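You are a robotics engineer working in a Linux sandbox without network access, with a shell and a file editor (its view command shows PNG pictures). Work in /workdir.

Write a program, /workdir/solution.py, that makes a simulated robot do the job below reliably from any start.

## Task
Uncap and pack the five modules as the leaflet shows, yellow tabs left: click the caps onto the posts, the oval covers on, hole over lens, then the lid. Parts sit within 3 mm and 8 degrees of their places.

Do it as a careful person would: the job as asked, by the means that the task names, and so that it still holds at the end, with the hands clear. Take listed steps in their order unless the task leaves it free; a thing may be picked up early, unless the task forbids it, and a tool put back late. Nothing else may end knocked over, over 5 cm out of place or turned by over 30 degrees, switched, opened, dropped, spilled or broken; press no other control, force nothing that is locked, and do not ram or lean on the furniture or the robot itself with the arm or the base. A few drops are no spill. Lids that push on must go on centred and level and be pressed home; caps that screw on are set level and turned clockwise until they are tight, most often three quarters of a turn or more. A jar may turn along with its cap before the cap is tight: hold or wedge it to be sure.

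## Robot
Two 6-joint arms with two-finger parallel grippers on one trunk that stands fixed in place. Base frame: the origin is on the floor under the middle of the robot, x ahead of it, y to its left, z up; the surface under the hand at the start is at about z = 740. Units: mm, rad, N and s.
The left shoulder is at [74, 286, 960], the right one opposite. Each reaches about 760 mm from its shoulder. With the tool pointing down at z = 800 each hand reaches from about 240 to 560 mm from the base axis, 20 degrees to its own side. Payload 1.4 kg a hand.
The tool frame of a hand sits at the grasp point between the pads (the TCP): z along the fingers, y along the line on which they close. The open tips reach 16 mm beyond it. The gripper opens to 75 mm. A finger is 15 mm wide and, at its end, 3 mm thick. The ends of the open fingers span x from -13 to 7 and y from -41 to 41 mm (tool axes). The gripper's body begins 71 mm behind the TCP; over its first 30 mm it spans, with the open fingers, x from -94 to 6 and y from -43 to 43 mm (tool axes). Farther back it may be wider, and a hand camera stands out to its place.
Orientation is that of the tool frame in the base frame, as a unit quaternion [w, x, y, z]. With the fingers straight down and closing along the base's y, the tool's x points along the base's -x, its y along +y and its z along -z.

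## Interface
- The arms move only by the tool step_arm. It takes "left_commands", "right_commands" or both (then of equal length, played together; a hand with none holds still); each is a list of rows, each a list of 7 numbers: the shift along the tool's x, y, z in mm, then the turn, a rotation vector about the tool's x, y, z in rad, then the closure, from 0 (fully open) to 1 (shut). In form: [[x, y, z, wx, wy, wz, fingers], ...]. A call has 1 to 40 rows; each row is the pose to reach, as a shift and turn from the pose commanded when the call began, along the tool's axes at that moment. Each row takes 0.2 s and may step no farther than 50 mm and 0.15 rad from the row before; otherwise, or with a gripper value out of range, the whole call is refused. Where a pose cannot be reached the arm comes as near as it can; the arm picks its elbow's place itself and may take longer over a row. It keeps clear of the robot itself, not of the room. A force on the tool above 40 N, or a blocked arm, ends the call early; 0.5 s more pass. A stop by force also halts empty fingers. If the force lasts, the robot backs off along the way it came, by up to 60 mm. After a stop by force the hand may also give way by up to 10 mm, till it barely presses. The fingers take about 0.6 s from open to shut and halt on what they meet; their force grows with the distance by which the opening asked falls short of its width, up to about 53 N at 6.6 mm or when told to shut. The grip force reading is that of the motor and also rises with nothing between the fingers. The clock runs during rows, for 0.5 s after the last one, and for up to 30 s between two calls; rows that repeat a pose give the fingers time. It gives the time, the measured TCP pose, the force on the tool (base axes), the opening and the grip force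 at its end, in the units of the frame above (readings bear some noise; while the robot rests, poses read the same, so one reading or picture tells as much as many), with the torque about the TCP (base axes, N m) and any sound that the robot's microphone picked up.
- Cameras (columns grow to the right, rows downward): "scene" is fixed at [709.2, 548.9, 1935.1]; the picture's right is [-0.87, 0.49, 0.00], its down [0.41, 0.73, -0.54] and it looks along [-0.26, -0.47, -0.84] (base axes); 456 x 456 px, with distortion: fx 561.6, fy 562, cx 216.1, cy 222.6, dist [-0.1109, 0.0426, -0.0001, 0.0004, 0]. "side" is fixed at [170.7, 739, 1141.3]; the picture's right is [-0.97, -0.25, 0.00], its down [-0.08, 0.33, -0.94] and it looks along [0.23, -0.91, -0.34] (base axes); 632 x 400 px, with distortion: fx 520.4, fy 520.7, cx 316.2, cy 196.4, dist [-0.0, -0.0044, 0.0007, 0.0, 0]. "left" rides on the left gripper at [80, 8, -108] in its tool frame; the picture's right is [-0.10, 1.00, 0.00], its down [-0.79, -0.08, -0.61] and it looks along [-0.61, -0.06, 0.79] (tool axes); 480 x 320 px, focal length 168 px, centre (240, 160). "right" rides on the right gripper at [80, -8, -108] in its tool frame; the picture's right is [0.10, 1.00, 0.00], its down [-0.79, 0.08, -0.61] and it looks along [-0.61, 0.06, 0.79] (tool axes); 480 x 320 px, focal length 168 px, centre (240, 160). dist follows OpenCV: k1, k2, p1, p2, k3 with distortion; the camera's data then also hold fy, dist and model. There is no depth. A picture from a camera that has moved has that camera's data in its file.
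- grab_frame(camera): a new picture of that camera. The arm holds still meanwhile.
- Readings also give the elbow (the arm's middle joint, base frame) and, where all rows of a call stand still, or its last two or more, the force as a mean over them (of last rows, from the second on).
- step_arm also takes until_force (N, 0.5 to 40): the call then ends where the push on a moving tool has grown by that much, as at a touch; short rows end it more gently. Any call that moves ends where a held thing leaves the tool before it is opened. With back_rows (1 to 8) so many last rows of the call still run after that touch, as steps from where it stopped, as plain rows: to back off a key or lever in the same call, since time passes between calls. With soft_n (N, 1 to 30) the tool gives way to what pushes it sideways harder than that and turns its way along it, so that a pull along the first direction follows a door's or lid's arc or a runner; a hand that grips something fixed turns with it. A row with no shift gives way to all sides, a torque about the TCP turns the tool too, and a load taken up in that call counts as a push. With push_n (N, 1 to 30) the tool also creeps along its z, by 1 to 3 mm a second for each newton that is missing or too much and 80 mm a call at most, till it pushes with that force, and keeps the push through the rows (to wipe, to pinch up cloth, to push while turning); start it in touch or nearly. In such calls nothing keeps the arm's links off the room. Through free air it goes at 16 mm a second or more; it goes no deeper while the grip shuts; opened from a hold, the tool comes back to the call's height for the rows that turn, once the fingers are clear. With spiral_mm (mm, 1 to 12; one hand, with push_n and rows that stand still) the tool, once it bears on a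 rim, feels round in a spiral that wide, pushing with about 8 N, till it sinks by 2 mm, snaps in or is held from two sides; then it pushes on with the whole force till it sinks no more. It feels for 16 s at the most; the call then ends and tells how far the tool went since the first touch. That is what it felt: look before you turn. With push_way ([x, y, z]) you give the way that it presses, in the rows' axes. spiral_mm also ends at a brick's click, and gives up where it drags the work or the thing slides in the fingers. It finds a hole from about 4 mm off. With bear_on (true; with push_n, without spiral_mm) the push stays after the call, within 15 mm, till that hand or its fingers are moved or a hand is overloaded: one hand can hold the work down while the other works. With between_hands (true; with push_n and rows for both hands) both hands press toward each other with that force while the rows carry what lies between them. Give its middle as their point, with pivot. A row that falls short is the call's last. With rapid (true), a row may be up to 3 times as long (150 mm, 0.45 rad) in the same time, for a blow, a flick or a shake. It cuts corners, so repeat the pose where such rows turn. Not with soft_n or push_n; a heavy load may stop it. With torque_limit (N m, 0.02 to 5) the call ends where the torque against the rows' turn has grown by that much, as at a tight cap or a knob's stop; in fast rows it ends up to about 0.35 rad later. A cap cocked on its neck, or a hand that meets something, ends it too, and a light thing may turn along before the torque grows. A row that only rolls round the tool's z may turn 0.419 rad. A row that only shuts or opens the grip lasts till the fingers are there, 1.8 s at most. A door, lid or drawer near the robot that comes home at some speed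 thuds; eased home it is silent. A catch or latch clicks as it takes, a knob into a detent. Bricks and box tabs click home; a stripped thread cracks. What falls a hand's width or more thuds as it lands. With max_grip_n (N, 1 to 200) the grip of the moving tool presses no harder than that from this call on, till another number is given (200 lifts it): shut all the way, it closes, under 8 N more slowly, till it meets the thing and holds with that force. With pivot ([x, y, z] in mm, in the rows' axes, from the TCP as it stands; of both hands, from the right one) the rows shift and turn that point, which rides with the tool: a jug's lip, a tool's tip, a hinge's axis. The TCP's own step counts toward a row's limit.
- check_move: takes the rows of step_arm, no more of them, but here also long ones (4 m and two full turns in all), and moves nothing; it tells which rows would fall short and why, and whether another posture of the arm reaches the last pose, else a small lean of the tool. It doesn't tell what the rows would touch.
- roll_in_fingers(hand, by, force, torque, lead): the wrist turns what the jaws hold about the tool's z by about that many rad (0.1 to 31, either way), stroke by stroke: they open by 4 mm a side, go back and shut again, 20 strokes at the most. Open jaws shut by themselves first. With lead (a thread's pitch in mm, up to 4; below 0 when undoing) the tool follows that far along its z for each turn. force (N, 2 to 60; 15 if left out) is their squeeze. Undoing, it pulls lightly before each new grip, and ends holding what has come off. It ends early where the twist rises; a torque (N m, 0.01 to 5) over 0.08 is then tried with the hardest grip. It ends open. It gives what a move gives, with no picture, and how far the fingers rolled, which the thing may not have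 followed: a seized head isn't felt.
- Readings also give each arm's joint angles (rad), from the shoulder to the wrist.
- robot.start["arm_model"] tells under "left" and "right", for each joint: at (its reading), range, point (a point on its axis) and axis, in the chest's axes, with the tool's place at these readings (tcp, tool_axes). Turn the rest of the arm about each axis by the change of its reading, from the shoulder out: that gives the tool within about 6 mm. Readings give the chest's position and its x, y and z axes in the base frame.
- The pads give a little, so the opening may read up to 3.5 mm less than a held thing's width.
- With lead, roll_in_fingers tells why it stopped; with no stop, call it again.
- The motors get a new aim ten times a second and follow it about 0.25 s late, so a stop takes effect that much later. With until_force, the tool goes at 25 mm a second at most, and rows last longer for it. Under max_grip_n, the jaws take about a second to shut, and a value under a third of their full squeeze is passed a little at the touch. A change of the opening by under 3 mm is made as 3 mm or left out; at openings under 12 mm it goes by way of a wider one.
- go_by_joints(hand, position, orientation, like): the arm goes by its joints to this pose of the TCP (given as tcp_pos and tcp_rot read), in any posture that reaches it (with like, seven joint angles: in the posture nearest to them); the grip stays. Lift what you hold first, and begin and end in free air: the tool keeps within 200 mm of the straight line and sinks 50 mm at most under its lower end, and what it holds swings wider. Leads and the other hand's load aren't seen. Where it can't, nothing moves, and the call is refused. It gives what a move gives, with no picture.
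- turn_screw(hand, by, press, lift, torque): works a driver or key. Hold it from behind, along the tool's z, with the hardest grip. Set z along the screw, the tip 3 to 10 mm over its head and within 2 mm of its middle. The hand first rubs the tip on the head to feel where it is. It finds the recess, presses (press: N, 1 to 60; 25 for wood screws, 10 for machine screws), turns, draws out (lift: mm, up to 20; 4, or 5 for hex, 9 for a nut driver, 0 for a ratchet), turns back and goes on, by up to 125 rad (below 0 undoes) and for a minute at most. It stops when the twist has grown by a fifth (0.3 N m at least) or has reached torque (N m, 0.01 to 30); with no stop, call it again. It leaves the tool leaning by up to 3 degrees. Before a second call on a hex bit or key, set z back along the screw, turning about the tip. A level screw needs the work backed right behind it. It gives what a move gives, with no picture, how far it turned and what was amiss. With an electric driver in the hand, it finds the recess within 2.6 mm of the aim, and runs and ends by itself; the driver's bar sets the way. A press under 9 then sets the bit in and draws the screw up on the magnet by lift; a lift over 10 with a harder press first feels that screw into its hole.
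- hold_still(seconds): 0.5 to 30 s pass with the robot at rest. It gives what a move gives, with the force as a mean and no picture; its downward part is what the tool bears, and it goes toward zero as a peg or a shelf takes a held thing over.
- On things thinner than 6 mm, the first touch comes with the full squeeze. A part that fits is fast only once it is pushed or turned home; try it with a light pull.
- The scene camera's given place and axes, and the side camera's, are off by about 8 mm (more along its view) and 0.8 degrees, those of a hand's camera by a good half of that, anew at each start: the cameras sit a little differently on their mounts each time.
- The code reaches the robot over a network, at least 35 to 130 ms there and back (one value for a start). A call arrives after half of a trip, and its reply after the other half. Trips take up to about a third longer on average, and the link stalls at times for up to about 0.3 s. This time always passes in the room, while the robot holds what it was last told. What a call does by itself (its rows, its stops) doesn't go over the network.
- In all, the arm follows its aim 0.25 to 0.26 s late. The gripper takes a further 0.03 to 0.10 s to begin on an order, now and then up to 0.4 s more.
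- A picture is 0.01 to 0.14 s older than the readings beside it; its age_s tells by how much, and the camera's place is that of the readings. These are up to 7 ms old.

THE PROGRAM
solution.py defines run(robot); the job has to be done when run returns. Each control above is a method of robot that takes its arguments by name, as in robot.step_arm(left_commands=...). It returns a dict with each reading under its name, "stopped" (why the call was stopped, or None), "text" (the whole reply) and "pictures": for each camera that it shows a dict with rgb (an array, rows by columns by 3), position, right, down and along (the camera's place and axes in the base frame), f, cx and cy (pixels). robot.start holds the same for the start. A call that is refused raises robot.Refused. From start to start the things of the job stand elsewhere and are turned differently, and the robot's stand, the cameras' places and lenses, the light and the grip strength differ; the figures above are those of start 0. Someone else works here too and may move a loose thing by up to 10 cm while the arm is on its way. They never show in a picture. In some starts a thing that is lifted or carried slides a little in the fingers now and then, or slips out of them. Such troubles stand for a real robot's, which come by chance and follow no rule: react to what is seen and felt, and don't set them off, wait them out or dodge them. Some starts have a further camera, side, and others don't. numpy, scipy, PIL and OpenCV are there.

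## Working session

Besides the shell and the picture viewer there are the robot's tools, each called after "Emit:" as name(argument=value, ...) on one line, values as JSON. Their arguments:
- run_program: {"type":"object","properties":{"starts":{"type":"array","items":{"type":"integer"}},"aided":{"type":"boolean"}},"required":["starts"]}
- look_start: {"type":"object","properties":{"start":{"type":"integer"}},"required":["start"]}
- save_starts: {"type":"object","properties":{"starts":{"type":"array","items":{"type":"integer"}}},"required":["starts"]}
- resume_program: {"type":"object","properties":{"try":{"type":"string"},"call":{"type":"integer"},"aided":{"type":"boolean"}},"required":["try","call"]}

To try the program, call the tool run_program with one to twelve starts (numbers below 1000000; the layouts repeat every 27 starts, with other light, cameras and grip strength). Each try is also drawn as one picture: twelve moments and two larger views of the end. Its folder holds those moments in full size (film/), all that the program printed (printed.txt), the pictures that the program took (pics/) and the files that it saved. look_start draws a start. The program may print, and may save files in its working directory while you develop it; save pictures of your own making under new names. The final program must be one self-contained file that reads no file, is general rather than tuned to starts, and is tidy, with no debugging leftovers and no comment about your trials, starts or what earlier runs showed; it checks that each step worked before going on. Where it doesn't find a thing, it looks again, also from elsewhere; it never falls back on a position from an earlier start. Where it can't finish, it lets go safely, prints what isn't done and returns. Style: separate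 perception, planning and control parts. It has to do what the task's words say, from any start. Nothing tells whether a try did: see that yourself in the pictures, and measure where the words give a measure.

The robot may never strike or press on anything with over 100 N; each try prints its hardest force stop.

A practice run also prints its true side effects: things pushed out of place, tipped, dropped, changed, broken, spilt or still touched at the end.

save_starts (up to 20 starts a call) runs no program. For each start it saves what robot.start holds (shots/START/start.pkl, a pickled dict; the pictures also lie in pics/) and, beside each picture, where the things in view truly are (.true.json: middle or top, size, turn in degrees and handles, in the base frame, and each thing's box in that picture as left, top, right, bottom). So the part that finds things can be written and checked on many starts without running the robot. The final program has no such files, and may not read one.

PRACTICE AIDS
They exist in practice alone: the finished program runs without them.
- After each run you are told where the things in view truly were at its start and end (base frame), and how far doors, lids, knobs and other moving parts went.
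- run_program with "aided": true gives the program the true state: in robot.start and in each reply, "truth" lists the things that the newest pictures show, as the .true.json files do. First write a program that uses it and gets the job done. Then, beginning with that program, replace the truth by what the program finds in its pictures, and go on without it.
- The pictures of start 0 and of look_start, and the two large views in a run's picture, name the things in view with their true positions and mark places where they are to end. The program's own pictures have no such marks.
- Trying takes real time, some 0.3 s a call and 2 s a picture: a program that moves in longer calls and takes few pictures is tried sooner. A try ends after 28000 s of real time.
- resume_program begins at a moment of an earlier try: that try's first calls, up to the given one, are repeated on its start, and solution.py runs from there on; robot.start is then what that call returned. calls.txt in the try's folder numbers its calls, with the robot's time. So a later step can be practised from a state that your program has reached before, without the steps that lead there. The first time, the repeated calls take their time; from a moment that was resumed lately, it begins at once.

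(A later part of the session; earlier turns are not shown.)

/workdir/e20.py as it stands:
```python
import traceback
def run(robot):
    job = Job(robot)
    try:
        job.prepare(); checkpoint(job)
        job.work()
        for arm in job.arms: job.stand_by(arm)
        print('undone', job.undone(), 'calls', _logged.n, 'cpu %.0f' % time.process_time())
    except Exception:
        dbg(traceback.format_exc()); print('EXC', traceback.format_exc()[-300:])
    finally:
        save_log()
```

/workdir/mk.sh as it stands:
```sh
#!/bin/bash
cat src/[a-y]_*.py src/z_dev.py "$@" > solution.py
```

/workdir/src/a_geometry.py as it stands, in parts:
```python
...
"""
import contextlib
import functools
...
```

```bash
cd /workdir && cat src/f_arm.py src/d_scene.py
```

```text
# ======================================================================================
# Control: the arms, their calibration and their friction
# ======================================================================================

class Calibration:
    """A Kalman filter for the plate's pose and for what parts an arm's readings from the truth."""

    OFFSET, SAG, PLAY, FLANGE, DRIFT, BASE = (slice(6 * k, 6 * k + 6) for k in range(6))
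    MEAN = 1e-3 * np.array([[0, 0, 0, 0, 0, 0], [0, 7, 3, 25, 45, 0], [3.2, 1.6, 0.4, 1.4, 1.7, 1.4],
                            [0, 0, 500, 0, -2, -1], [0, 0, 0, 0, 0, 0], [0, 0, 0, 0, -14, 0]]).ravel()
    SPREAD = 1e-3 * np.array([[12, 20, 20, 70, 60, 60], [0.1, 4, 3, 8, 14, 0.1], [0.6, 0.5, 0.3, 0.3, 0.4, 0.3],
                              [500, 400, 600, 3, 3, 3], [0.8, 0.8, 1.0, 1.7, 1.7, 1.2], [4e3, 4e3, 3e3, 2, 3, 0.1]]).ravel()
    OUTLIER = 14.0

    def __init__(self):
        self.start_over(np.eye(4))

    def part(self, side):
        first = 3 + len(self.MEAN) * (side == "right")
        return slice(first, first + len(self.MEAN))

    def plate(self, state=None):
        state = self.state if state is None else state
        zero = np.zeros(state.shape[:-1])
        return pose(np.stack([state[..., 0], state[..., 1], zero + TABLE_Z], -1),
                    rotation(np.stack([zero, zero, state[..., 2]], -1)))

    def start_over(self, plate):
        self.state = np.r_[plate[:2, 3], yaw_of(plate), self.MEAN, self.MEAN]
        self.covariance = np.diag(np.r_[30, 30, 0.03, self.SPREAD, self.SPREAD] ** 2)

    def fix_plate(self):
        """Take the plate's pose as exact from now on."""
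        self.covariance = self.covariance - self.covariance[:, :3] @ np.linalg.solve(self.covariance[:3, :3], self.covariance[:3])
        self.covariance[:3], self.covariance[:, :3] = 0.0, 0.0

    def forget_drift(self, side, distance):
        """What was learnt of one spot fades as the hand leaves it."""
        keep = np.exp(-distance / 120.0)
        index = np.arange(len(self.state))[self.part(side)][self.DRIFT]
        self.state[index] *= keep
        self.covariance[index] *= keep
        self.covariance[:, index] *= keep
        self.covariance[index, index] += (1 - keep ** 2) * self.SPREAD[self.DRIFT] ** 2

    def update(self, predict, seen, information):
        """Take in a relative pose that was seen; predict gives that pose for an array of states."""
        noise = np.linalg.inv(information + np.diag([1e-4] * 3 + [1.0] * 3))
        noise += np.diag([0.08, 0.08, 0.08, 4e-4, 4e-4, 4e-4]) ** 2
        steps = np.sqrt(np.abs(np.diag(self.covariance))) * 1e-2 + 1e-7
        state = self.state
        for _ in range(3):
            errors = pose_step(inverse(seen) @ predict(np.vstack([state, state + np.diag(steps)])))
            jacobian = ((errors[1:] - errors[0]) / steps[:, None]).T
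            surprise = errors[0] + jacobian @ (self.state - state)
            doubt = np.linalg.inv(jacobian @ self.covariance @ jacobian.T + noise)
            gain = self.covariance @ jacobian.T @ doubt
            state = self.state - gain @ surprise
        distance = np.sqrt(surprise @ doubt @ surprise)
        if distance < self.OUTLIER:
            self.state = state
            self.covariance = self.covariance - gain @ jacobian @ self.covariance
            self.covariance = (self.covariance + self.covariance.T) / 2
        return distance


class Link:
    """The calls to the robot, with the newest readings."""

    def __init__(self, robot):
        self.robot, self.reading, self.arms = robot, robot.start, []
        self.clicks = 0

    def call(self, name, **arguments):
        try:
            reply = getattr(self.robot, name)(**arguments)
        except self.robot.Refused as refusal:
            raise Trouble(f"the robot refused {name}: {refusal}") from None
        self.clicks += any(sound in str(reply.get("heard")) for sound in ("snap", "click", "pop"))
        if "left_tcp_pos" in reply:
            self.reading = reply
            for arm in self.arms:
                arm.read(reply)
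        return reply

    def picture(self, camera):
        return self.call("grab_frame", camera=camera)["pictures"][camera]


class Arm:
    """One arm, moved by true poses of its tool: it makes up for friction, play and offsets."""

    OPEN = 75.0
    MIDDLE = np.array([0.0, 0.45, 1.6, 1.09, np.pi / 2, 0.0])
    STIFFNESS = np.array([80e3, 80e3, 80e3, 10e3, 10e3, 10e3])      # N mm per rad
    LAG = {1: np.array([7, 23, 13, 22, 17, 10]) * 1e-3, -1: np.array([7, 28, 18, 22, 17, 14]) * 1e-3}   # by sense of turning
    SCATTER = np.array([1.5, 2, 2, 5, 4, 4]) * 1e-3                 # by how much a joint misses its mark

    def __init__(self, link, side, calibration):
        self.link, self.side, self.calibration = link, side, calibration
        self.chain = Chain(link.reading, side)
        self.q, self.slack = self.chain.home.copy(), np.zeros(6)
        self.lag = dict(self.LAG)
        self.closure, self.mount = 0.0, None
        self.load, self.load_pose = None, None
        self.read(link.reading)
        self.aim_q = self.q.copy()
        link.arms.append(self)

    # ---- where the arm is

    def read(self, reply):
        w, x, y, z = reply[self.side + "_tcp_rot"]
        self.read_pose = pose(reply[self.side + "_tcp_pos"], Rotation.from_quat([x, y, z, w]).as_matrix())
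        q = np.array(reply[self.side + "_joint angles"])[Chain.JOINTS]
        tool, jacobian = self.chain.jacobian(q)
        shift = jacobian[:3]
        q = q + shift.T @ np.linalg.solve(shift @ shift.T + 4e4 * np.eye(3), self.read_pose[:3, 3] - tool[:3, 3])
        self.take_up_slack(q)
        self.width = reply[self.side + "_gripper_width"]
        self.force = np.array(reply[self.side + "_force"])

    def take_up_slack(self, q):
        play = np.maximum(self.parameters()[Calibration.PLAY], 2e-4)
        self.slack = np.clip(self.slack + (q - self.q) / play, -1, 1)
        self.q = q

    def parameters(self, state=None):
        return (self.calibration.state if state is None else state)[..., self.calibration.part(self.side)]

    def joint_error(self, q, slack, parameters):
        tool, points, axes = self.chain.frames(q)
        lever = apply(tool, np.array([[-44.0, 0.0, -130.0]])) - points
        load = -np.cross(axes, lever)[..., 2] / 300
        return (parameters[..., Calibration.OFFSET] + parameters[..., Calibration.DRIFT]
                + parameters[..., Calibration.SAG] * load - parameters[..., Calibration.PLAY] * slack)

    def tool_at(self, q, slack, state=None):
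        parameters = self.parameters(state)
        tool = self.chain.forward(q + self.joint_error(q, slack, parameters))
        return self.footing(parameters) @ tool @ step_pose(parameters[..., Calibration.FLANGE])

    def footing(self, parameters):
        """How the arm's foot has to stand, given that the TCP reads nearly true in the middle posture."""
        true = self.chain.forward(self.MIDDLE + self.joint_error(self.MIDDLE, 0.0, parameters))
        return pose(self.chain.forward(self.MIDDLE)[:3, 3]) @ step_pose(parameters[..., Calibration.BASE]) @ pose(-true[..., :3, 3])

    @property
    def tool(self):
        return self.tool_at(self.q, self.slack)

    @property
    def from_below(self):
        return self.load is not None and self.load_pose[2, 2] > 0 and self.load.kind is MODULE

    def joints_for(self, goal):
        """The readings at which the tool truly is at the goal, without play, and the miss."""
        parameters = self.parameters()
        goal = inverse(self.footing(parameters)) @ goal @ inverse(step_pose(parameters[Calibration.FLANGE]))
        q, miss = self.chain.solve(goal)
        return q - self.joint_error(q, 0.0, parameters), miss

    def rough_joints(self, goals):
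        parameters = self.parameters()
        q, short = self.chain.posture(inverse(self.footing(parameters)) @ goals)
        return q - parameters[Calibration.OFFSET], short

    def station(self, first_joint, radius, height):
        """A tool pose with the fingers down, straight ahead of the first joint at this angle."""
        bearing = -self.chain.mirror * first_joint
        return pose([*(self.chain.base[:2] + radius * np.array([np.cos(bearing), np.sin(bearing)])), height], tool_axes(bearing))

    def force_lead(self, force, point):
        """How far the joints' commands have to be ahead to push with this force at this point."""
        tool, points, axes = self.chain.frames(self.q)
        return np.cross(axes, apply(tool @ inverse(self.tool), point) - points) @ force / self.STIFFNESS

    def hulls(self):
        """Convex bodies that hold the whole arm."""
        hand = gripper_hulls(self.width) + [box_corners((-90, -45, -215), (5, 45, -100)), box_corners((0, -22, -134), (104, 22, -102))]
        joints, cube = self.chain.frames(self.q)[1], box_corners((-45,) * 3, (45,) * 3)
        return [apply(self.tool, hull) for hull in hand] + [np.vstack([a + cube, b + cube]) for a, b in zip(joints[:4], joints[1:5])]

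    def look(self):
        shot = Shot(self.link.picture(self.side), self.tool @ self.mount)
        return shot.masked([apply(self.tool, hull) for hull in gripper_hulls(self.width)])

    def learn_from_plate(self, shot, fit):
        def predict(states):
            return inverse(self.tool_at(self.q, self.slack, states) @ self.mount) @ self.calibration.plate(states)

        distance = self.calibration.update(predict, inverse(shot.camera) @ fit.pose, fit.information)
        shot.camera = self.tool @ self.mount
        return distance

    # ---- moving

    def rows(self, aims):
        steps = pose_step(inverse(self.chain.forward(self.aim_q)) @ self.chain.forward(aims))
        return [[*map(float, step), float(self.closure)] for step in steps]

    def send(self, aims, **options):
        """Command these joint angles, a row each."""
        aims = np.clip(np.atleast_2d(aims), self.chain.low + 0.002, self.chain.high - 0.002)
        before = self.tool
        for first in range(0, len(aims), 16):
            part = aims[first:first + 16] if len(aims) - first > 22 else aims[first:]
            reply = self.link.call("step_arm", **{self.side + "_commands": self.rows(part)}, **options)
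            self.aim_q = part[-1]
            if "out of reach" in reply["text"]:
                reply = {**reply, "stopped": reply["stopped"] or "out of reach"}
            if reply["stopped"]:
                self.regain_command()
            if reply["stopped"] or len(part) != 16:
                break
        self.calibration.forget_drift(self.side, np.linalg.norm((self.tool - before)[:3] @ [100, 0, 0, 1]))
        return reply

    def regain_command(self):
        """After a stop it is unknown what the joints are told: give them a whole pose, here or near by."""
        self.aim_q = self.q.copy()
        for shift in ([0, 0, 0], [10, 0, 10], [25, 0, 25], [50, 0, 50]):
            frame = shifted(self.chain.forward(self.q), shift)
            x, y, z, w = Rotation.from_matrix(frame[:3, :3]).as_quat()
            with contextlib.suppress(Trouble):
                self.link.call("go_by_joints", hand=self.side, position=frame[:3, 3].tolist(), orientation=[w, x, y, z])
                self.aim_q = self.chain.solve(frame)[0]
                break

    def lead(self, direction):
        """How far the command has to be ahead of each joint to move it."""
        return np.where(direction > 0, self.lag[1], -self.lag[-1]) * np.abs(direction)

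    def follow(self, path, rest=2, **options):
        """Move through postures given without play, leading each joint by its friction."""
        play = self.parameters()[Calibration.PLAY]
        here, ahead, slack, aims = self.q - play * self.slack, self.aim_q - self.q, self.slack, []
        for q in path:
            moving = np.abs(q - here) > 0.0012
            direction = np.sign(q - here) * moving
            here, slack = np.where(moving, q, here), np.where(moving, direction, slack)
            ahead = np.where(moving, self.lead(direction), np.clip(ahead, -0.7 * self.lag[-1], 0.7 * self.lag[1]))
            aims.append(here + play * slack + ahead)
        reply = self.send(self.spaced(aims + aims[-1:] * rest), **options)
        self.slack = np.where(np.abs(path - path[-1]).max(0) > 0.02, slack, self.slack)
        return reply

    def spaced(self, aims):
        """The same way with rows added where a step would be too long."""
        result, last = [], self.aim_q
        for aim in aims:
            step = pose_step(inverse(self.chain.forward(last)) @ self.chain.forward(aim))
            count = int(max(np.linalg.norm(step[:3]) / 44, np.linalg.norm(step[3:]) / 0.135, np.abs(aim - last).max() / 0.135)) + 1
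            result += [last + (aim - last) * (k + 1) / count for k in range(count)]
            last = aim
        return np.array(result)

    def move(self, goal, speed=150.0, rest=2, **options):
        """Take the tool along a straight line, easing in at the end."""
        step = pose_step(inverse(self.tool) @ goal)
        seconds = max(np.linalg.norm(step[:3]) / speed, np.linalg.norm(step[3:]) / 0.5)
        count = int(np.ceil(1.3 * seconds / 0.2))
        share = 1 - (1 - np.arange(1, count + 1) / count) ** 1.4
        frames = between(self.tool, goal, share)
        return self.follow(self.joints_for(frames)[0], rest, **options)

    def swing(self, q, rest=2):
        """Go to a posture along a straight line in joint space."""
        count = int(np.abs(q - self.q).max() / 0.1) + 1
        return self.follow(self.q + (q - self.q) * (np.arange(1, count + 1) / count)[:, None], rest)

    def settle(self, goal, tolerance=0.7, tries=8, weight=(1, 1, 0.7, 20, 20, 15)):
        """Nudge the joints until the tool is at the goal; true if it was there already."""
        subsets, weight = grid(*[[0, 1]] * 6), np.array(weight)
        for attempt in range(tries):
            tool = self.tool
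            error = weight * np.r_[goal[:3, 3] - tool[:3, 3], rotation_vector(goal[:3, :3] @ tool[:3, :3].T)]
            if np.linalg.norm(error) < tolerance * (1.25 if attempt == 0 else 1):
                return attempt == 0
            columns = (weight[:, None] * self.chain.jacobian(self.q)[1]) * subsets[:, None, :]
            rows = np.swapaxes(columns, 1, 2)
            changes = np.linalg.solve(rows @ columns + 25.0 * np.eye(6), (rows @ error)[..., None])
            left = ((columns @ changes)[..., 0] - error) ** 2
            jitter = (columns * self.SCATTER * 0.6) ** 2
            cost = left.sum(1) + jitter.sum((1, 2))
            change = changes[1 + cost[1:].argmin(), :, 0]
            self.nudge(change)
        return False

    def nudge(self, change, learn=True):
        direction = np.sign(change)
        play = self.parameters()[Calibration.PLAY]
        before, ahead = self.q, self.aim_q - self.q
        travel = change + play * (direction - self.slack) * (direction != 0)
< truncated lines 297-340 >
...=======================================

LOOSE = np.array([5.0, 5.0, 2.0, 0.008, 0.008, 0.2])       # the doubt about a thing that lies somewhere
SEATED = np.array([1.5, 1.5, 1.5, 0.02, 0.02, 0.1])        # and about one that was just put in its place
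SMALL_KINDS = (CAPPED, MODULE, CAP, COVER, OVERTURNED_COVER)
BENCH = ((150.0, -600.0), (780.0, 580.0))


class Thing:
    """A part of the job, with its pose and the covariance of that pose."""

    def __init__(self, kind, frame, kinds=None, score=1.0):
        self.kind, self.pose, self.seat = kind, frame, None
        self.kinds, self.score = kinds or (kind,), score    # what it may yet turn out to be, and how well it showed
        self.front = 0.0                                    # the evidence that it faces as the pose has it
        self.home = False                                   # whether it has clicked into its seat
        self.failures = 0
        self.doubt(LOOSE)

    def doubt(self, spread):
        self.covariance = np.diag(np.square(spread)) if np.ndim(spread) == 1 else spread
        self.seen_from = None

    @property
    def place(self):
        return self.pose[:3, 3]

    @property
    def level(self):
        return flat_pose(*self.place, yaw_of(self.pose))

    @property
    def hull(self):
        return apply(self.pose, self.kind.shape.corners)

    @property
    def footing(self):
        """The height of the highest side of its foot."""
        return self.place[2] + np.max(np.abs(self.pose[2, :2]) * self.kind.size[:2])

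    @property
    def block(self):
        block = Block(self.pose, *self.kind.size[:2], self.kind.height, self.kind.size[2])
        if self.kind is BLISTER:
            return Hollowed(block, [Block(self.pose @ frame, POCKET_HALF, POCKET_HALF, 40, 8.2) for frame in POCKETS])
        return block

    def lies_in(self, blister):
        return blister is not self and (np.abs(apply(inverse(blister.pose), self.place)[:2]) < blister.kind.size[:2]).all()

    def refine(self, shot, reach=0.0, turns=(0.0,), shape=None, enough=0.6):
        """Take in one more shot; false if the thing does not show where it should."""
        shape = shape or (self.kind.shape if self.seat is None else self.kind.seated)
        start = self.pose
        if reach:
            start = search_near([shot], shape, start, reach, turns, limit=0.1 if self.kind is LID else 0.4)[1]
        expected = self.pose @ flat_pose(0, 0, 0, yaw_of(inverse(self.pose) @ start))
        spin = np.kron(np.eye(2), expected[:3, :3].T @ self.pose[:3, :3])
        drift = 0.3 + 0.008 * np.linalg.norm(shot.eye - self.seen_from) if self.seen_from is not None else 0.0
        covariance = spin @ self.covariance @ spin.T + np.diag(np.square([drift, drift, drift, 1e-3, 1e-3, 4e-3]))
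        fit = fit_shape(shot, shape, start, covariance, expected, (3, 2, 1.5), 2.5 if self.kind is LID else 5.0)
        if fit.share < enough or fit.matched < 8:
            return False
        if not self.kind.period:
            fit.pose = fit.pose @ flat_pose(0, 0, 0, -yaw_of(inverse(expected) @ fit.pose))
        self.pose, self.seen_from = fit.pose, shot.eye
        self.covariance = np.linalg.inv(np.linalg.inv(covariance) + fit.information)
        return True

    def shows_seated(self, shot):
        """Whether the thing shows in its seat, fully down and facing the right way; its pose is brought up to date."""
        if self.kind is MODULE:
            frame = track_tab(shot, self.pose)
            if frame is None or np.linalg.norm((frame - self.pose)[:3, 3]) > 6:
                return False
            self.pose = frame
            return True
        height = self.place[2]
        self.doubt(SEATED)
        if not self.refine(shot, 2, span(12 * DEG, 6 * DEG) if self.kind is COVER else [0]):
            return False
        if self.kind is BLISTER:
            if self.footing > height + 2.0:
                return False
            self.pose = flat_pose(*self.place[:2], height, yaw_of(self.pose))
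            self.doubt(SEATED * [1, 1, 0.03, 0.03, 0.03, 1])
            self.refine(shot)
        return self.kind is not COVER or ring_evidence(shot, self.pose) > -0.05

    def find_front(self, shot):
        """Turn the pose of a module or a cover round if the thing proves to face the other way."""
        if self.kind in FRONT_EVIDENCE:
            self.front += FRONT_EVIDENCE[self.kind](shot, self.pose)
        if self.front < 0:
            self.pose, self.front = self.pose @ HALF_TURN, -self.front
            spin = np.diag([-1, -1, 1, -1, -1, 1])
            self.covariance = spin @ self.covariance @ spin


class Scene:
    """The fixtures and the things on the bench."""

    def __init__(self):
        self.plate, self.leaflet, self.things, self.trays = None, None, [], []

    def count(self, *kinds):
        return sum(thing.kind in kinds for thing in self.things)

    def forget(self, *things):
        self.things = [thing for thing in self.things if thing not in things]

    def loose(self, *kinds):
        return [thing for thing in self.things if thing.kind in kinds and thing.seat is None]

    def seated(self, kind, seat=0):
        return next((thing for thing in self.things if thing.kind is kind and thing.seat == seat), None)

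    def seat_pose(self, kind, seat):
        if kind is BLISTER:
            return self.plate @ NEST
        if kind is CAP:
            return raised(self.plate @ POSTS[seat], CAP_ON_POST)
        if kind is COVER:
            return raised(self.seat_pose(MODULE, seat), COVER_ON_MODULE)
        blister = self.seated(BLISTER).level
        return raised(blister, LID_ON_BLISTER) if kind is LID else blister @ POCKETS[seat]

    # ---- obstacles

    def floors(self):
        """The level surfaces above the table on which a thing may stand."""
        return ([Block(frame, *half, TRAY_FLOOR) for frame, half in self.trays]
                + [Block(self.plate @ pose([-41.25, 0, 0]), 68, 119, PLATE_TOP)])

    def floor_at(self, place):
        point = np.r_[place[:2], TABLE_Z + 1]
        for blister in self.things:
            if blister.kind is BLISTER and Thing(CAP, pose(point)).lies_in(blister):
                return blister.place[2] + POCKET_FLOOR
        return TABLE_Z + max([2 * block.half[2] for block in self.floors() if block.distance(point) < 0], default=0)

    def blocks(self, without=()):
        """What stands above the floors."""
        if self.plate is None:
            return []
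        blocks = [thing.block for thing in self.things if thing not in without]
        blocks += [Block(self.plate @ frame, 12.6, 12.6, POST_HEIGHT, 12.6) for frame in POSTS]
        for side in (-1, 1):
            blocks.append(Block(self.plate @ pose([-75, side * 80.5, PLATE_TOP]), 22.5, 9.5, 5))
            blocks.append(Block(self.plate @ pose([-41.25, side * 131, 0]), 13, 13, 7))
            for frame, (half_x, half_y) in self.trays:
                wall = TRAY_RIM / 2
                blocks.append(Block(frame @ pose([side * (half_x - wall), 0, 0]), wall, half_y, TRAY_HEIGHT))
                blocks.append(Block(frame @ pose([0, side * (half_y - wall), 0]), half_x, wall, TRAY_HEIGHT))
        leaflet, half = (self.leaflet, LEAFLET_HALF) if self.leaflet is not None else (self.plate @ pose([70, 0, 0]), 330)
        blocks.append(Block(leaflet @ LEAFLET_FACE @ pose([0, 0, -12]), LEAFLET_SLANT / 2 + 6, half + 6, 18))
        blocks.append(Block(leaflet @ pose([90, 0, 0]), 88, half + 3, 4))
        return blocks

    # ---- what a camera should see

    def landmark(self):
        """The plate with what is fixed on it, as one shape, and the bodies that may hide it."""
        parts = [PLATE_RIM] + [Placed(POST, frame) for k, frame in enumerate(POSTS) if not self.seated(CAP, k)]
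        parts += [Placed(Shape(Solid([CAP_BODY[0] + CAP_ON_POST * UP, CAP_BODY[1] + CAP_ON_POST * UP,
                                      stack(circle(12.62, 1.6), [(0, 0)])[0]], 30, BLUE),
                               Placed(CAP_DISC, pose(CAP_ON_POST * UP))), frame)
                  for k, frame in enumerate(POSTS) if self.seated(CAP, k)]
        blister = self.seated(BLISTER)
        if blister:
            rims = [rim for k, rim in enumerate(POCKET_RIMS) if not self.seated(MODULE, k)]
            parts.append(Placed(Shape(FLANGE, *rims), inverse(self.plate) @ blister.pose))
        else:
            parts.append(BRACKETS)
        hulls = [self.cover_of(thing) for thing in self.things
                 if thing.seat is None or thing.kind not in (CAP, BLISTER)]
        return Shape(*parts), hulls

    def cover_of(self, thing):
        half_x, half_y, _ = thing.kind.size
        if thing.kind.long:
            return apply(thing.pose, box_corners((-half_x, -half_y, 0), (half_x, half_y, thing.kind.height)))
        return thing.hull

    def clutter(self, thing):
        """The small bodies that could hide this thing or be mistaken for its outline."""
        hulls = [other.hull for other in self.things if not other.kind.long and other is not thing]
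        hulls += [apply(self.plate @ frame, POST.corners) for frame in POSTS]
        return [hull for hull in hulls if thing.kind.long or np.hypot(*(hull.mean(0) - thing.place)[:2]) > 10]

    def fixtures(self):
        hulls = [apply(self.plate, PLATE_RIM.corners)] + [apply(self.plate @ frame, POST.corners) for frame in POSTS]
        return hulls + ([apply(self.leaflet, LEAFLET.corners)] if self.leaflet is not None else [])

    # ---- finding things

    def find_leaflet(self, shots):
        steps = grid(np.arange(50, 260, 6.0), span(180, 12), [0], [0], [0], span(24 * DEG, 2 * DEG))
        frames = self.plate @ step_pose(steps)
        scores = sum(contrast(shot, LEAFLET, frames, blur=3.0, limit=0.2) for shot in shots) / len(shots)
        if scores.max() > 0.03:
            self.leaflet = search_near(shots, LEAFLET, frames[scores.argmax()], 12, span(2 * DEG, DEG), 2.0, limit=0.2)[1]

    def find_trays(self, shots):
        self.trays, ground = [], Map(*BENCH, TABLE_Z + TRAY_HEIGHT)
        for half in TRAY_SIZES:
            known = [apply(frame, box_corners((-x, -y, 0), (x, y, TRAY_HEIGHT))) for frame, (x, y) in self.trays]
            score, frame = ground.match([shot.masked(self.fixtures() + known, 4) for shot in shots], half, RED, 0.05)
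            if score > 0.25:
                rim = Rim(rounded_box(*half, 0, 8.0), 0, TRAY_HEIGHT, RED, BRIGHT)
                self.trays.append((search_near(shots, rim, frame, 5, span(1.5 * DEG, 0.5 * DEG))[1], half))

    def confirm(self, shots):
        """Forget the loose things that do not show where they were."""
        for thing in self.loose(BLISTER, LID, *SMALL_KINDS):
            thing.doubt(LOOSE)
            views = [shot.masked(self.clutter(thing), 1) for shot in self.nearest(shots, thing.pose)]
            if not any(thing.refine(shot, 5, enough=0.7) for shot in views):
                self.forget(thing)

    @staticmethod
    def nearest(shots, frame):
        """The three closest shots with a free view of this place."""
        return sorted((shot for shot in shots if shot.share_seen(CAPPED.shape, frame) > 0.9),
                      key=lambda shot: np.linalg.norm(shot.eye - frame[:3, 3]))[:3]

    def find_in_pockets(self, shots):
        """Look for modules that sit as they should in pockets which were thought to be empty."""
        for seat in range(5) if self.seated(BLISTER) else ():
            module = Thing(MODULE, self.seat_pose(MODULE, seat))
            module.seat = seat
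            if not self.seated(MODULE, seat) and any(module.shows_seated(shot) for shot in shots):
                self.things.append(module)

    def find_long(self, shots, kind):
        """Look for the blister or the lid."""
        hulls = self.fixtures() + [self.cover_of(thing) for thing in self.things]
        hulls += [apply(frame, box_corners((-x, -y, 0), (x, y, TRAY_HEIGHT))) for frame, (x, y) in self.trays]
        shots = [shot.masked(hulls, 1) for shot in shots]
        ground = Map((90, BENCH[0][1]), (640, 250), TABLE_Z + kind.height)
        score, frame = ground.match(shots, kind.size[:2], GREY, 0.15 if kind is BLISTER else 0.008)
        dbg('   long', kind.name, '%.2f' % score)  # DEV
        if score > 0.15:
            self.things.append(Thing(kind, frame))

    def find_small(self, shots, wanted):
        """Look for modules, caps and covers; wanted tells how many of each kind are missing."""
        kinds, ground = tuple(kind for kind in wanted if wanted[kind] > 0), Map(*BENCH, TABLE_Z + 14)
        hulls = [apply(self.leaflet, LEAFLET.corners)] if self.leaflet is not None else []
        shots = [shot.masked(hulls) for shot in shots]
        taken = [thing.place for thing in self.things if not thing.kind.long] + [(self.plate @ post)[:3, 3] for post in POSTS]
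        tried, found = [], []
        for spot in (spot for shot in shots[::-1] if kinds for spot in ground.dark_spots(shot)):
            if all(np.hypot(*(spot - other)[:2]) > gap for others, gap in ((taken, 17), (tried, 5)) for other in others):
                tried.append(spot)
                frame = flat_pose(*spot[:2], self.floor_at(spot))
                thing = self.identify(self.nearest(shots, frame), frame, kinds)
                if thing and all(np.hypot(*(thing.place - other)[:2]) > 15 for other in taken):
                    found.append(thing)
                    taken.append(thing.place)
        for kind in kinds:
            alike = [thing for thing in found if kind is (COVER if thing.kind is OVERTURNED_COVER else thing.kind)]
            dbg('   found', kind.name, np.array([t.score for t in alike]), 'of', len(tried))  # DEV
            self.things += sorted(alike, key=lambda thing: -thing.score)[:wanted[kind]]

    def identify(self, shots, frame, kinds, reach=9.0):
        """The small thing of one of these kinds that shows best near the frame, or None."""
        best = None
        for kind in kinds if shots else ():
            shape = COVER_BODY if kind is COVER else kind.shape
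            turns = np.arange(0, np.pi if kind.period else 1e-3, 20 * DEG)
            starts = [search_near([shot], shape, frame, reach, turns, 1.5, blur=0.8)[1] for shot in shots]
            scores, fits = zip(*[match(shot, shape, flat_pose(*start[:2, 3], self.floor_at(start[:3, 3]), yaw_of(start)))
                                 for shot, start in zip(shots, starts)])
            fit = fits[int(np.argmax(scores))]
            if np.mean(scores) > (best.score if best else 0.12) and fit.share > 0.72:
                rings = [contrast(shot, COVER_RING, np.array([each.pose, each.pose @ HALF_TURN]), blur=0.6, limit=1.0).max()
                         for shot, each in zip(shots, fits)]
                best = Thing(OVERTURNED_COVER if kind is COVER and max(rings) < 0.28 else kind, fit.pose, kinds, np.mean(scores))
                best.find_front(shots[int(np.argmax(scores))])
        return best
```

```bash
cd /workdir && sed -i 's/^import contextlib$/import collections\nimport contextlib/' src/a_geometry.py && head -30 src/a_geometry.py && grep -n "ENTRY\|PUSH\|check_seats\|line_up\|\.fill(" src/*.py; ./mk.sh e20.py && python -m pyflakes solution.py 2>&1 | head; python -c "import solution"
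```

```text
"""Uncap five camera modules and pack them in a blister, as the leaflet shows.

The file has five parts: geometry, the shapes of the things, perception, planning and
control. Lengths are in mm and angles in rad; a pose is a 4 x 4 matrix in the base frame.
"""
import collections
import contextlib
import functools
import itertools

import cv2
import numpy as np
from scipy.spatial.transform import Rotation

# ======================================================================================
# Geometry
# ======================================================================================

DEG = np.pi / 180
UP = np.array([0.0, 0.0, 1.0])
FINGERS_DOWN = np.diag([-1.0, 1.0, -1.0])


def skew(v):
    v = np.asarray(v, float)
    m = np.zeros(v.shape[:-1] + (3, 3))
    m[..., 2, 1], m[..., 0, 2], m[..., 1, 0] = v[..., 0], v[..., 1], v[..., 2]
    return m - np.swapaxes(m, -1, -2)
python3.13: No module named pyflakes
```

Emit:
run_program(starts=[3,4,5,6], aided=true)

```text
start 3: the program ran to its end; ended at 974 s after 569 calls; force stops 0; side effects: strip module is still touched; picture: runs/041_start3/film.png
truly, at the start (base frame, mm): blister strip middle [239.0, -15.0, 746.0], turned 120.0 degrees; sample module middle [375.0, 360.0, 758.0], turned -58.0 degrees; sample module middle [365.0, 255.0, 758.0], turned -153.0 degrees; sample module middle [310.0, 311.0, 758.0], turned 17.0 degrees; sample module middle [253.0, 366.0, 758.0], turned -113.0 degrees; sample module middle [243.0, 260.0, 758.0], turned 67.0 degrees; round transport cap middle [375.0, 360.0, 765.0], turned -58.0 degrees; oval face cover middle [410.0, -260.0, 753.0], turned -169.0 degrees; round transport cap middle [365.0, 255.0, 765.0], turned -153.0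 degrees; oval face cover middle [402.0, -346.0, 753.0], turned 55.0 degrees; round transport cap middle [310.0, 311.0, 765.0], turned 17.0 degrees; oval face cover middle [471.0, -319.0, 753.0], turned 167.0 degrees; round transport cap middle [253.0, 366.0, 765.0], turned -113.0 degrees; oval face cover middle [305.0, -333.0, 745.0], turned 123.0 degrees; round transport cap middle [243.0, 260.0, 765.0], turned 67.0 degrees; oval face cover middle [460.0, -477.0, 745.0], turned 21.0 degrees
truly, at the end (base frame, mm): blister strip middle [346.0, -19.0, 756.0], turned -90.0 degrees; sample module middle [375.0, 360.0, 758.0], turned -58.0 degrees; sample module middle [274.0, -20.0, 750.0], turned 173.0 degrees; sample module middle [273.0, 140.0, 750.0], turned 39.0 degrees; sample module middle [344.0, 9.0, 869.0], turned -173.0 degrees; sample module middle [243.0, 260.0, 758.0], turned 67.0 degrees; round transport cap middle [375.0, 360.0, 765.0], turned -58.0 degrees; oval face cover middle [410.0, -260.0, 753.0], turned -169.0 degrees; round transport cap middle [420.0, 25.0, 767.0], turned 102.0 degrees; oval face cover middle [402.0, -346.0, 753.0], turned 55.0 degrees; round transport cap middle [420.0, 70.0, 767.0], turned -46.0 degrees; oval face cover middle [471.0, -319.0, 753.0], turned 167.0 degrees; round transport cap middle [420.0, -20.0, 767.0], turned 61.0 degrees; oval face cover middle [305.0, -333.0, 745.0], turned 123.0 degrees; round transport cap middle [243.0, 260.0, 765.0], turned 67.0 degrees; oval face cover middle [460.0, -477.0, 745.0], turned 21.0 degrees
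EXC n.py", line 2357, in hand_back
    self.close_on(taker, module, MODULE.squeeze)
    ~~~~~~~~~~~~~^^^^^^^^^^^^^^^^^^^^^^^^^^^^^^^
  File "solution.py", line 2056, in close_on
    raise Trouble(f"the fingers did not close on the {thing.kind.name}")
sol.Trouble: the fingers did not close on the module

start 4: the program ran to its end; ended at 2578 s after 1459 calls; force stops 0; side effects: none; picture: runs/041_start4/film.png
truly, at the start (base frame, mm): blister strip middle [359.0, -368.0, 746.0], turned -88.0 degrees; sample module middle [517.0, 262.0, 758.0], turned -59.0 degrees; sample module middle [506.0, 157.0, 758.0], turned -154.0 degrees; sample module middle [452.0, 213.0, 758.0], turned 16.0 degrees; sample module middle [396.0, 269.0, 758.0], turned -114.0 degrees; sample module middle [384.0, 163.0, 758.0], turned 66.0 degrees; round transport cap middle [517.0, 262.0, 765.0], turned -59.0 degrees; oval face cover middle [597.0, -386.0, 745.0], turned 95.0 degrees; round transport cap middle [506.0, 157.0, 765.0], turned -154.0 degrees; oval face cover middle [449.0, -404.0, 753.0], turned -108.0 degrees; round transport cap middle [452.0, 213.0, 765.0], turned 16.0 degrees; oval face cover middle [524.0, -385.0, 753.0], turned 150.0 degrees; round transport cap middle [396.0, 269.0, 765.0], turned -114.0 degrees; oval face cover middle [504.0, -511.0, 753.0], turned -107.0 degrees; round transport cap middle [384.0, 163.0, 765.0], turned 66.0 degrees; oval face cover middle [351.0, -495.0, 745.0], turned -93.0 degrees
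truly, at the end (base frame, mm): blister strip middle [394.0, -120.0, 756.0], turned 90.0 degrees; sample module middle [355.0, 43.0, 750.0], turned 1.0 degrees; sample module middle [314.0, -140.0, 755.0], turned -161.0 degrees; sample module middle [314.0, 1.0, 750.0], turned 37.0 degrees; sample module middle [296.0, -78.0, 750.0], turned 123.0 degrees; sample module middle [318.0, -115.0, 750.0], turned -151.0 degrees; round transport cap middle [470.0, -75.0, 767.0], turned 30.0 degrees; oval face cover middle [597.0, -386.0, 745.0], turned 95.0 degrees; round transport cap middle [470.0, -120.0, 767.0], turned -48.0 degrees; oval face cover middle [313.0, -240.0, 745.0], turned -4.0 degrees; round transport cap middle [470.0, -30.0, 767.0], turned -141.0 degrees; oval face cover middle [313.0, -179.0, 745.0], turned 61.0 degrees; round transport cap middle [470.0, -165.0, 767.0], turned 157.0 degrees; oval face cover middle [503.0, -510.0, 753.0], turned -107.0 degrees; round transport cap middle [470.0, -210.0, 768.0], turned -31.0 degrees; oval face cover middle [351.0, -495.0, 745.0], turned -93.0 degrees
undone ['5 modules in the pockets', '5 covers on the modules', 'the lid on the blister'] calls 1459 cpu 228

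start 5: the program ran to its end; ended at 680 s after 411 calls; force stops 0; side effects: strip module is still touched; picture: runs/041_start5/film.png
truly, at the start (base frame, mm): blister strip middle [356.0, -287.0, 746.0], turned -90.0 degrees; sample module middle [416.0, 344.0, 758.0], turned -50.0 degrees; sample module middle [420.0, 239.0, 758.0], turned -145.0 degrees; sample module middle [358.0, 286.0, 758.0], turned 25.0 degrees; sample module middle [294.0, 333.0, 758.0], turned -105.0 degrees; sample module middle [299.0, 226.0, 758.0], turned 75.0 degrees; round transport cap middle [416.0, 344.0, 765.0], turned -50.0 degrees; oval face cover middle [544.0, -48.0, 745.0], turned 6.0 degrees; round transport cap middle [420.0, 239.0, 765.0], turned -145.0 degrees; oval face cover middle [432.0, -285.0, 753.0], turned -1.0 degrees; round transport cap middle [358.0, 286.0, 765.0], turned 25.0 degrees; oval face cover middle [610.0, -281.0, 745.0], turned 162.0 degrees; round transport cap middle [294.0, 333.0, 765.0], turned -105.0 degrees; oval face cover middle [582.0, -379.0, 745.0], turned -127.0 degrees; round transport cap middle [299.0, 226.0, 765.0], turned 75.0 degrees; oval face cover middle [427.0, -385.0, 753.0], turned -151.0 degrees
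truly, at the end (base frame, mm): blister strip middle [396.0, -21.0, 756.0], turned -90.0 degrees; sample module middle [416.0, 344.0, 758.0], turned -50.0 degrees; sample module middle [420.0, 239.0, 758.0], turned -145.0 degrees; sample module middle [382.0, 11.0, 871.0], turned 11.0 degrees; sample module middle [294.0, 333.0, 758.0], turned -105.0 degrees; sample module middle [315.0, -21.0, 750.0], turned -2.0 degrees; round transport cap middle [416.0, 344.0, 765.0], turned -50.0 degrees; oval face cover middle [544.0, -48.0, 745.0], turned 6.0 degrees; round transport cap middle [420.0, 239.0, 765.0], turned -145.0 degrees; oval face cover middle [432.0, -285.0, 753.0], turned -1.0 degrees; round transport cap middle [470.0, 25.0, 767.0], turned 88.0 degrees; oval face cover middle [610.0, -281.0, 745.0], turned 162.0 degrees; round transport cap middle [294.0, 333.0, 765.0], turned -105.0 degrees; oval face cover middle [582.0, -379.0, 745.0], turned -127.0 degrees; round transport cap middle [470.0, 70.0, 767.0], turned -16.0 degrees; oval face cover middle [427.0, -385.0, 753.0], turned -151.0 degrees
EXC n.py", line 2357, in hand_back
    self.close_on(taker, module, MODULE.squeeze)
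    ~~~~~~~~~~~~~^^^^^^^^^^^^^^^^^^^^^^^^^^^^^^^
  File "solution.py", line 2056, in close_on
    raise Trouble(f"the fingers did not close on the {thing.kind.name}")
sol.Trouble: the fingers did not close on the module

start 6: the program ran to its end; ended at 1871 s after 1212 calls; force stops 0; side effects: none; picture: runs/041_start6/film.png
truly, at the start (base frame, mm): blister strip middle [308.0, -359.0, 746.0], turned -97.0 degrees; sample module middle [437.0, 296.0, 758.0], turned -65.0 degrees; sample module middle [414.0, 194.0, 758.0], turned -160.0 degrees; sample module middle [367.0, 255.0, 758.0], turned 10.0 degrees; sample module middle [317.0, 317.0, 758.0], turned -120.0 degrees; sample module middle [294.0, 213.0, 758.0], turned 60.0 degrees; round transport cap middle [437.0, 296.0, 765.0], turned -65.0 degrees; oval face cover middle [547.0, -251.0, 745.0], turned 74.0 degrees; round transport cap middle [414.0, 194.0, 765.0], turned -160.0 degrees; oval face cover middle [567.0, -168.0, 745.0], turned 174.0 degrees; round transport cap middle [367.0, 255.0, 765.0], turned 10.0 degrees; oval face cover middle [553.0, -327.0, 745.0], turned 79.0 degrees; round transport cap middle [317.0, 317.0, 765.0], turned -120.0 degrees; oval face cover middle [394.0, -364.0, 753.0], turned -136.0 degrees; round transport cap middle [294.0, 213.0, 765.0], turned 60.0 degrees; oval face cover middle [640.0, -329.0, 745.0], turned 10.0 degrees
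truly, at the end (base frame, mm): blister strip middle [344.0, -70.0, 756.0], turned -90.0 degrees; sample module middle [228.0, -160.0, 750.0], turned -174.0 degrees; sample module middle [276.0, -142.0, 750.0], turned 179.0 degrees; sample module middle [314.0, -260.0, 750.0], turned -160.0 degrees; sample module middle [273.0, -81.0, 750.0], turned -1.0 degrees; sample module middle [274.0, -20.0, 750.0], turned -180.0 degrees; round transport cap middle [420.0, 20.0, 767.0], turned 173.0 degrees; oval face cover middle [547.0, -251.0, 745.0], turned 74.0 degrees; round transport cap middle [420.0, -115.0, 767.0], turned -66.0 degrees; oval face cover middle [567.0, -168.0, 745.0], turned 174.0 degrees; round transport cap middle [420.0, -70.0, 767.0], turned -148.0 degrees; oval face cover middle [553.0, -327.0, 745.0], turned 79.0 degrees; round transport cap middle [420.0, -25.0, 767.0], turned 114.0 degrees; oval face cover middle [394.0, -364.0, 753.0], turned -136.0 degrees; round transport cap middle [420.0, -160.0, 767.0], turned 158.0 degrees; oval face cover middle [640.0, -329.0, 745.0], turned 10.0 degrees
undone ['5 modules in the pockets', '5 covers on the modules', 'the lid on the blister'] calls 1212 cpu 156
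```

```bash
cd /workdir; for s in 3 4 5 6; do echo == $s; grep -n "TROUBLE\|DIP\|DOWN" runs/041_start$s/dev.txt | cut -c1-150 | sed 's/  */ /g' | head -50; done
```

```text
== 3
65: DIP blister [0. 0.] calls 11 [ 1.8 -1.3 -3.8 -1. -1.5 -0.2] -1.5 
79: DIP blister [0. 0.] calls 8 [ 0.9 -1.7 -1.3 -0.5 -0.6 0.1] -0.4 
95: DIP blister [ 1.6 -1.6] calls 16 [ 1. -0.7 -2.1 -0.5 -0. -0. ] -2.0 
100: DOWN blister [-0.7 0.6 -1.8 -0. 0.1 -0.1] -1.6 0
149: DIP cap [0. 0.] calls 7 [ 1.5 2.1 5.3 -0. -0.5 -0.1] 5.4 
160: DIP cap [0. 0.] calls 7 [ 1.9 2.6 5.5 -0.8 0.5 -0.1] 5.6 
179: DIP cap [ 1.6 -1.6] calls 15 [-0.1 0.7 3.2 -0.7 2. -0.2] 3.6 
188: DIP cap [-1.6 -1.6] calls 7 [-0.7 -0.2 -2.2 -1.2 3.7 -0. ] -1.4 
207: DIP cap [0. 1.6] calls 20 [ 2. 2.5 4.9 -0.6 -0.4 0.1] 5.1 
220: DIP cap [1.6 1.6] calls 7 [ 0.9 1.5 4.8 -0.5 0.9 -0.2] 5.0 
230: DIP cap [-1.6 1.6] calls 6 [ 2.4 2.4 5.1 -0.8 1.4 -0. ] 5.4 
240: DIP cap [ 0. -3.2] calls 5 [-0.7 1.3 -1.8 -0.4 0.7 0. ] -1.7 
247: DOWN cap [-0.8 -0.2 1.5 0.3 0.1 -0.2] 1.5 1
257:TROUBLE the capped module is not where it was
312: DIP cap [0. 0.] calls 12 [ 0.5 0.7 2.5 -0.2 -0.1 -0.1] 2.5 
323: DIP cap [0. 0.] calls 5 [-0.2 0. 0.7 -0.9 0.2 -0.1] 0.9 
336: DIP cap [ 1.6 -1.6] calls 12 [-1.7 0.3 -2.7 -1.4 1.3 -0.6] -2.4 
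343: DOWN cap [-0.3 -0.1 -0.2 0.1 -0.2 0.1] -0.2 1
347:TROUBLE the module has shifted in the fingers
397: DIP cap [0. 0.] calls 7 [-1.1 1.4 3.4 0.1 0.1 0.2] 3.4 
408: DIP cap [0. 0.] calls 5 [-0.1 -0.7 -2.4 -1.2 -0. -0.1] -2.1 
415: DOWN cap [-0.6 -0.2 0.6 0.2 0.2 0.2] 0.7 1
419:TROUBLE the fingers did not close on the module
423:TROUBLE the fingers did not close on the module
427:TROUBLE the fingers did not close on the module
431:TROUBLE the fingers did not close on the module
435:TROUBLE the fingers did not close on the module
== 4
63: DIP blister [0. 0.] calls 23 [ 0.5 -1. -1.8 -0.9 -0.4 -0. ] -1.2 
73: DIP blister [0. 0.] calls 5 [ 0.7 -1. -3.5 -1.9 -0.8 -0.1] -2.3 
78: DOWN blister [ 0.6 -0.4 -1.3 -0.2 0.1 0. ] -1.1 0
128: DIP cap [0. 0.] calls 19 [-0. 0.2 -2.1 -0.4 -0.5 -0.1] -2.0 
135: DOWN cap [-0.2 0. 0.2 0.1 0.5 -0.1] 0.4 1
138:TROUBLE the fingers did not close on the module
141:TROUBLE the fingers did not close on the module
145:TROUBLE the module has shifted in the fingers
204: DIP cap [0. 0.] calls 12 [-0.3 0.9 1.1 0.2 -0.8 0. ] 1.3 
212: DIP cap [0. 0.] calls 10 [ 0.5 -2.1 -3. -0.2 -1.4 0.1] -2.7 
221: DOWN cap [ 0.7 -0.1 -1.1 0. -0.3 0.6] -1.1 2
279: DIP cap [0. 0.] calls 10 [-0.6 2.6 3.5 0.8 -0.5 -0. ] 3.7 
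290: DIP cap [0. 0.] calls 6 [ 0.2 -1.2 -3.7 -0.3 -1. -0.2] -3.5 
296: DOWN cap [ 0.4 0.3 -0.9 -0.1 0.1 0.4] -0.9 1
322:TROUBLE the module has shifted in the fingers
364: DIP cap [0. 0.] calls 16 [-0.7 0.9 -1.1 0.7 0.4 0.2] -1.0 
378: DIP cap [0. 0.] calls 15 [-0.5 0.5 -1.8 1.1 0.9 0.4] -1.6 
403: DIP cap [ 1.6 -1.6] calls 20 [ 0.9 -2.4 3.2 0.3 -0.8 0. ] 3.3 
416: DIP cap [-1.6 -1.6] calls 10 [-0.3 0.1 0.1 0.5 0.3 -0. ] 0.2 
426: DIP cap [0. 1.6] calls 5 [-0.1 -0.5 -2.3 1.5 1.1 0.3] -2.0 
435: DOWN cap [-0.5 -0.3 -0.8 -0.3 -0.4 -0. ] -0.7 0
470:TROUBLE the module has shifted in the fingers
497: DIP cap [0. 0.] calls 8 [-0.3 0.1 -3.6 0.8 -1. 0.1] -3.3 
504: DOWN cap [-0.2 -0. -0.2 -0.2 0. -0.1] -0.1 1
527:TROUBLE the module has shifted in the fingers
557:TROUBLE the module has shifted in the fingers
584: DIP module [0. 0.] calls 7 [ -2.5 -1.6 -6.3 -17. 0.4 -0.5] -2.6 
589: DOWN module [ -0.7 -0.2 5.6 -13.4 -0.6 0.7] 8.5 0
590:TROUBLE the module does not go all the way in
602:TROUBLE the fingers did not close on the module
626: DIP module [0. 0.] calls 7 [ 2. -2.5 -3.3 -5.3 -0.5 0.3] -2.2 
629:TROUBLE the module does not go all the way in
652:TROUBLE the module has shifted in the fingers
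657:TROUBLE the module is not where it was
676:TROUBLE the module is not where it was
715:TROUBLE the module has shifted in the fingers
735:TROUBLE the module has shifted in the fingers
751:TROUBLE the module has shifted in the fingers
755:TROUBLE the module is not where it was
789:TROUBLE the module is not in its seat
808:TROUBLE the module is not in its seat
856:TROUBLE the module is not in its seat
874:TROUBLE the module is not in its seat
893:TROUBLE the module is not in its seat
912:TROUBLE the module is not in its seat
932:TROUBLE the module is not in its seat
950:TROUBLE the module is not in its seat
969:TROUBLE the module is not in its seat
988:TROUBLE the module is not in its seat
1009:TROUBLE the module is not in its seat
== 5
55: DIP blister [0. 0.] calls 5 [-1.2 1.2 -3.7 0.7 1. 0.3] -2.1 
59: DOWN blister [ 0.2 0.8 -1.2 -0.1 -0.6 0.2] -0.3 0
102: DIP cap [0. 0.] calls 11 [ 0.5 2.7 4.3 -0.4 -0.1 0.2] 4.4 
110: DIP cap [0. 0.] calls 10 [ 0.2 1.1 4. -1.3 0.6 0.1] 4.3 
119: DIP cap [ 1.6 -1.6] calls 12 [ 0.8 1.8 3.8 0.3 0.2 -0.1] 3.8 
128: DIP cap [-1.6 -1.6] calls 16 [-0.1 -0.3 -2.6 -0.8 0.9 0.1] -2.5 
134: DOWN cap [-1.2 -0.8 0. -0. 0.5 -0.1] 0.2 1
183: DIP cap [0. 0.] calls 9 [ 0.1 -2.1 4.8 0.4 0.2 0. ] 4.8 
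197: DIP cap [0. 0.] calls 7 [ 0. -1.9 4.5 -0. 0.6 -0. ] 4.7 
210: DIP cap [ 1.6 -1.6] calls 11 [-0.6 -1.2 4.4 0.6 0.3 -0.1] 4.6 
232: DIP cap [-1.6 -1.6] calls 19 [-0.1 2.1 -2.6 1.5 1. -0.1] -2.2 
239: DOWN cap [-1.2 0.5 0.5 -0.2 -0.1 -0.1] 0.6 1
243:TROUBLE the fingers did not close on the module
247:TROUBLE the fingers did not close on the module
251:TROUBLE the fingers did not close on the module
255:TROUBLE the fingers did not close on the module
259:TROUBLE the fingers did not close on the module
== 6
56: DIP blister [0. 0.] calls 5 [-1.5 0.7 -4. 0.8 1. 0.1] -2.5 
61: DOWN blister [-0.2 -0.4 -1.1 -0.2 -0.4 0.1] -0.5 0
101: DIP cap [0. 0.] calls 9 [-0.4 1.2 3.7 -0.1 -0.5 0.1] 3.8 
113: DIP cap [0. 0.] calls 19 [ 0.7 2.8 4.8 0.3 0. -0.1] 4.8 
124: DIP cap [ 1.6 -1.6] calls 22 [ 0.7 2.3 4.4 -0.3 1.1 -0.5] 4.6 
131: DIP cap [-1.6 -1.6] calls 8 [ 0.7 3. 4.5 -0.7 1. -0.3] 4.7 
138: DIP cap [0. 1.6] calls 7 [ 0.5 2.2 4.4 -1. 1. -0.3] 4.6 
147: DIP cap [1.6 1.6] calls 8 [ 0.1 2.8 4.4 -0.2 0.8 -0. ] 4.6 
152: DIP cap [-1.6 1.6] calls 3 [ 1.2 1.4 4.8 -0.7 0.6 0.1] 5.0 
161: DIP cap [ 0. -3.2] calls 7 [ 0.3 1.1 1.8 -0. 1.9 -0. ] 2.2 
172: DIP cap [3.2 0. ] calls 23 [ 1.1 3. 4.5 -0.1 1.6 -0.1] 4.8 
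179: DIP cap [-3.2 0. ] calls 5 [ 0. -0.5 -2.5 -0.7 0.6 0.2] -2.4 
185: DOWN cap [-0.2 -0.5 0.5 0.2 0.2 0. ] 0.5 1
240: DIP cap [0. 0.] calls 17 [ 0.8 2.4 5.4 -0.2 -0.2 -0.2] 5.5 
260: DIP cap [0. 0.] calls 12 [-0.5 0.8 3.4 -0.2 0. 0.1] 3.4 
270: DIP cap [ 1.6 -1.6] calls 5 [-0.5 1.2 3.1 -0.3 0.7 -0.1] 3.2 
283: DIP cap [-1.6 -1.6] calls 8 [ 0.3 1. -2. -0.1 0.9 0.2] -1.8 
289: DOWN cap [-0.7 0.2 1. -0. 0.5 -0.3] 1.1 1
293:TROUBLE the fingers did not close on the module
339: DIP cap [0. 0.] calls 7 [-0.2 2.5 5. 0.1 0.2 -0.1] 5.0 
353: DIP cap [0. 0.] calls 7 [ 0.3 3.5 4.3 -0.7 11.3 -0. ] 6.7 
363: DIP cap [ 1.6 -1.6] calls 5 [-0.2 2.9 5.4 0.2 1.3 0. ] 5.6 
373: DIP cap [-1.6 -1.6] calls 8 [ 0.4 1.3 3.8 -0.1 2. 0.2] 4.2 
383: DIP cap [0. 1.6] calls 6 [ 0.1 1.5 4.1 -0.1 2.3 0.1] 4.5 
393: DIP cap [1.6 1.6] calls 7 [ 0.3 1.1 4.8 -0.2 2.3 -0.1] 5.3 
403: DIP cap [-1.6 1.6] calls 10 [ 0.6 -0.5 3. -0.5 2.4 0.1] 3.5 
419: DIP cap [ 0. -3.2] calls 12 [-1.2 1.9 4.1 0.4 -0.4 0.2] 4.2 
429: DIP cap [3.2 0. ] calls 8 [-0.5 1.7 5.1 0.4 0.4 -0.1] 5.2 
439: DIP cap [-3.2 0. ] calls 5 [ 0.6 -0. -2.8 -0.2 -1.3 0. ] -2.5 
446: DOWN cap [-1.5 0.3 0.7 0.3 1.1 0.4] 1.0 1
451:TROUBLE the module has shifted in the fingers
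483:TROUBLE the module has shifted in the fingers
516: DIP cap [0. 0.] calls 16 [-2.4 -0.4 3.4 1.4 -2.4 0.1] 3.9 
527: DIP cap [0. 0.] calls 7 [-1.2 -0. 2.6 1.5 -3.3 2.7] 3.4 
537: DIP cap [ 1.6 -1.6] calls 5 [-0.9 0.1 3. 0.9 -1.5 5.7] 3.4 
556: DIP cap [-1.6 -1.6] calls 21 [-1.6 0. 3.1 1.3 -1.6 3.3] 3.4 
566: DIP cap [0. 1.6] calls 5 [-2.2 -0.3 3.1 -0.3 0.3 -0.1] 3.1 
573: DIP cap [1.6 1.6] calls 3 [-0.3 0.8 1.8 -0.4 0. -0.1] 1.9 
586: DIP cap [-1.6 1.6] calls 8 [-0.6 0.1 2.6 0.1 -0.6 0.2] 2.7 
599: DIP cap [ 0. -3.2] calls 12 [-1.6 -0.7 3.7 0. 0.2 -0.2] 3.7 
609: DIP cap [3.2 0. ] calls 5 [-1.6 0.4 -3.6 -0.2 0.7 0.1] -3.4 
615: DOWN cap [ 0.2 0.8 -0.4 0.6 -1.2 0. ] -0.2 1
667: DIP cap [0. 0.] calls 5 [-0.8 0.7 -3.1 1.5 -8.1 -0.1] -1.4 
675: DIP cap [0. 0.] calls 5 [-0.1 1.2 -2.4 2.5 4.3 0.3] -1.5 
684: DIP cap [ 1.6 -1.6] calls 12 [ 0.4 -2.2 3.3 -0.2 0.8 -0.2] 3.5 
691: DIP cap [-1.6 -1.6] calls 5 [-0.5 -2.7 3.3 0.3 -0.5 0. ] 3.4 
700: DIP cap [0. 1.6] calls 10 [ 0.5 -0.1 -2.9 0.4 0.7 0.1] -2.8 
705: DOWN cap [-0.1 0.5 -0.2 -0. -0.6 -0.1] -0.1 1
732:TROUBLE the module has shifted in the fingers
759: DIP module [0. 0.] calls 5 [ 2.6 -1.8 -5.7 -2.4 -0.8 0.6] -5.2 
```

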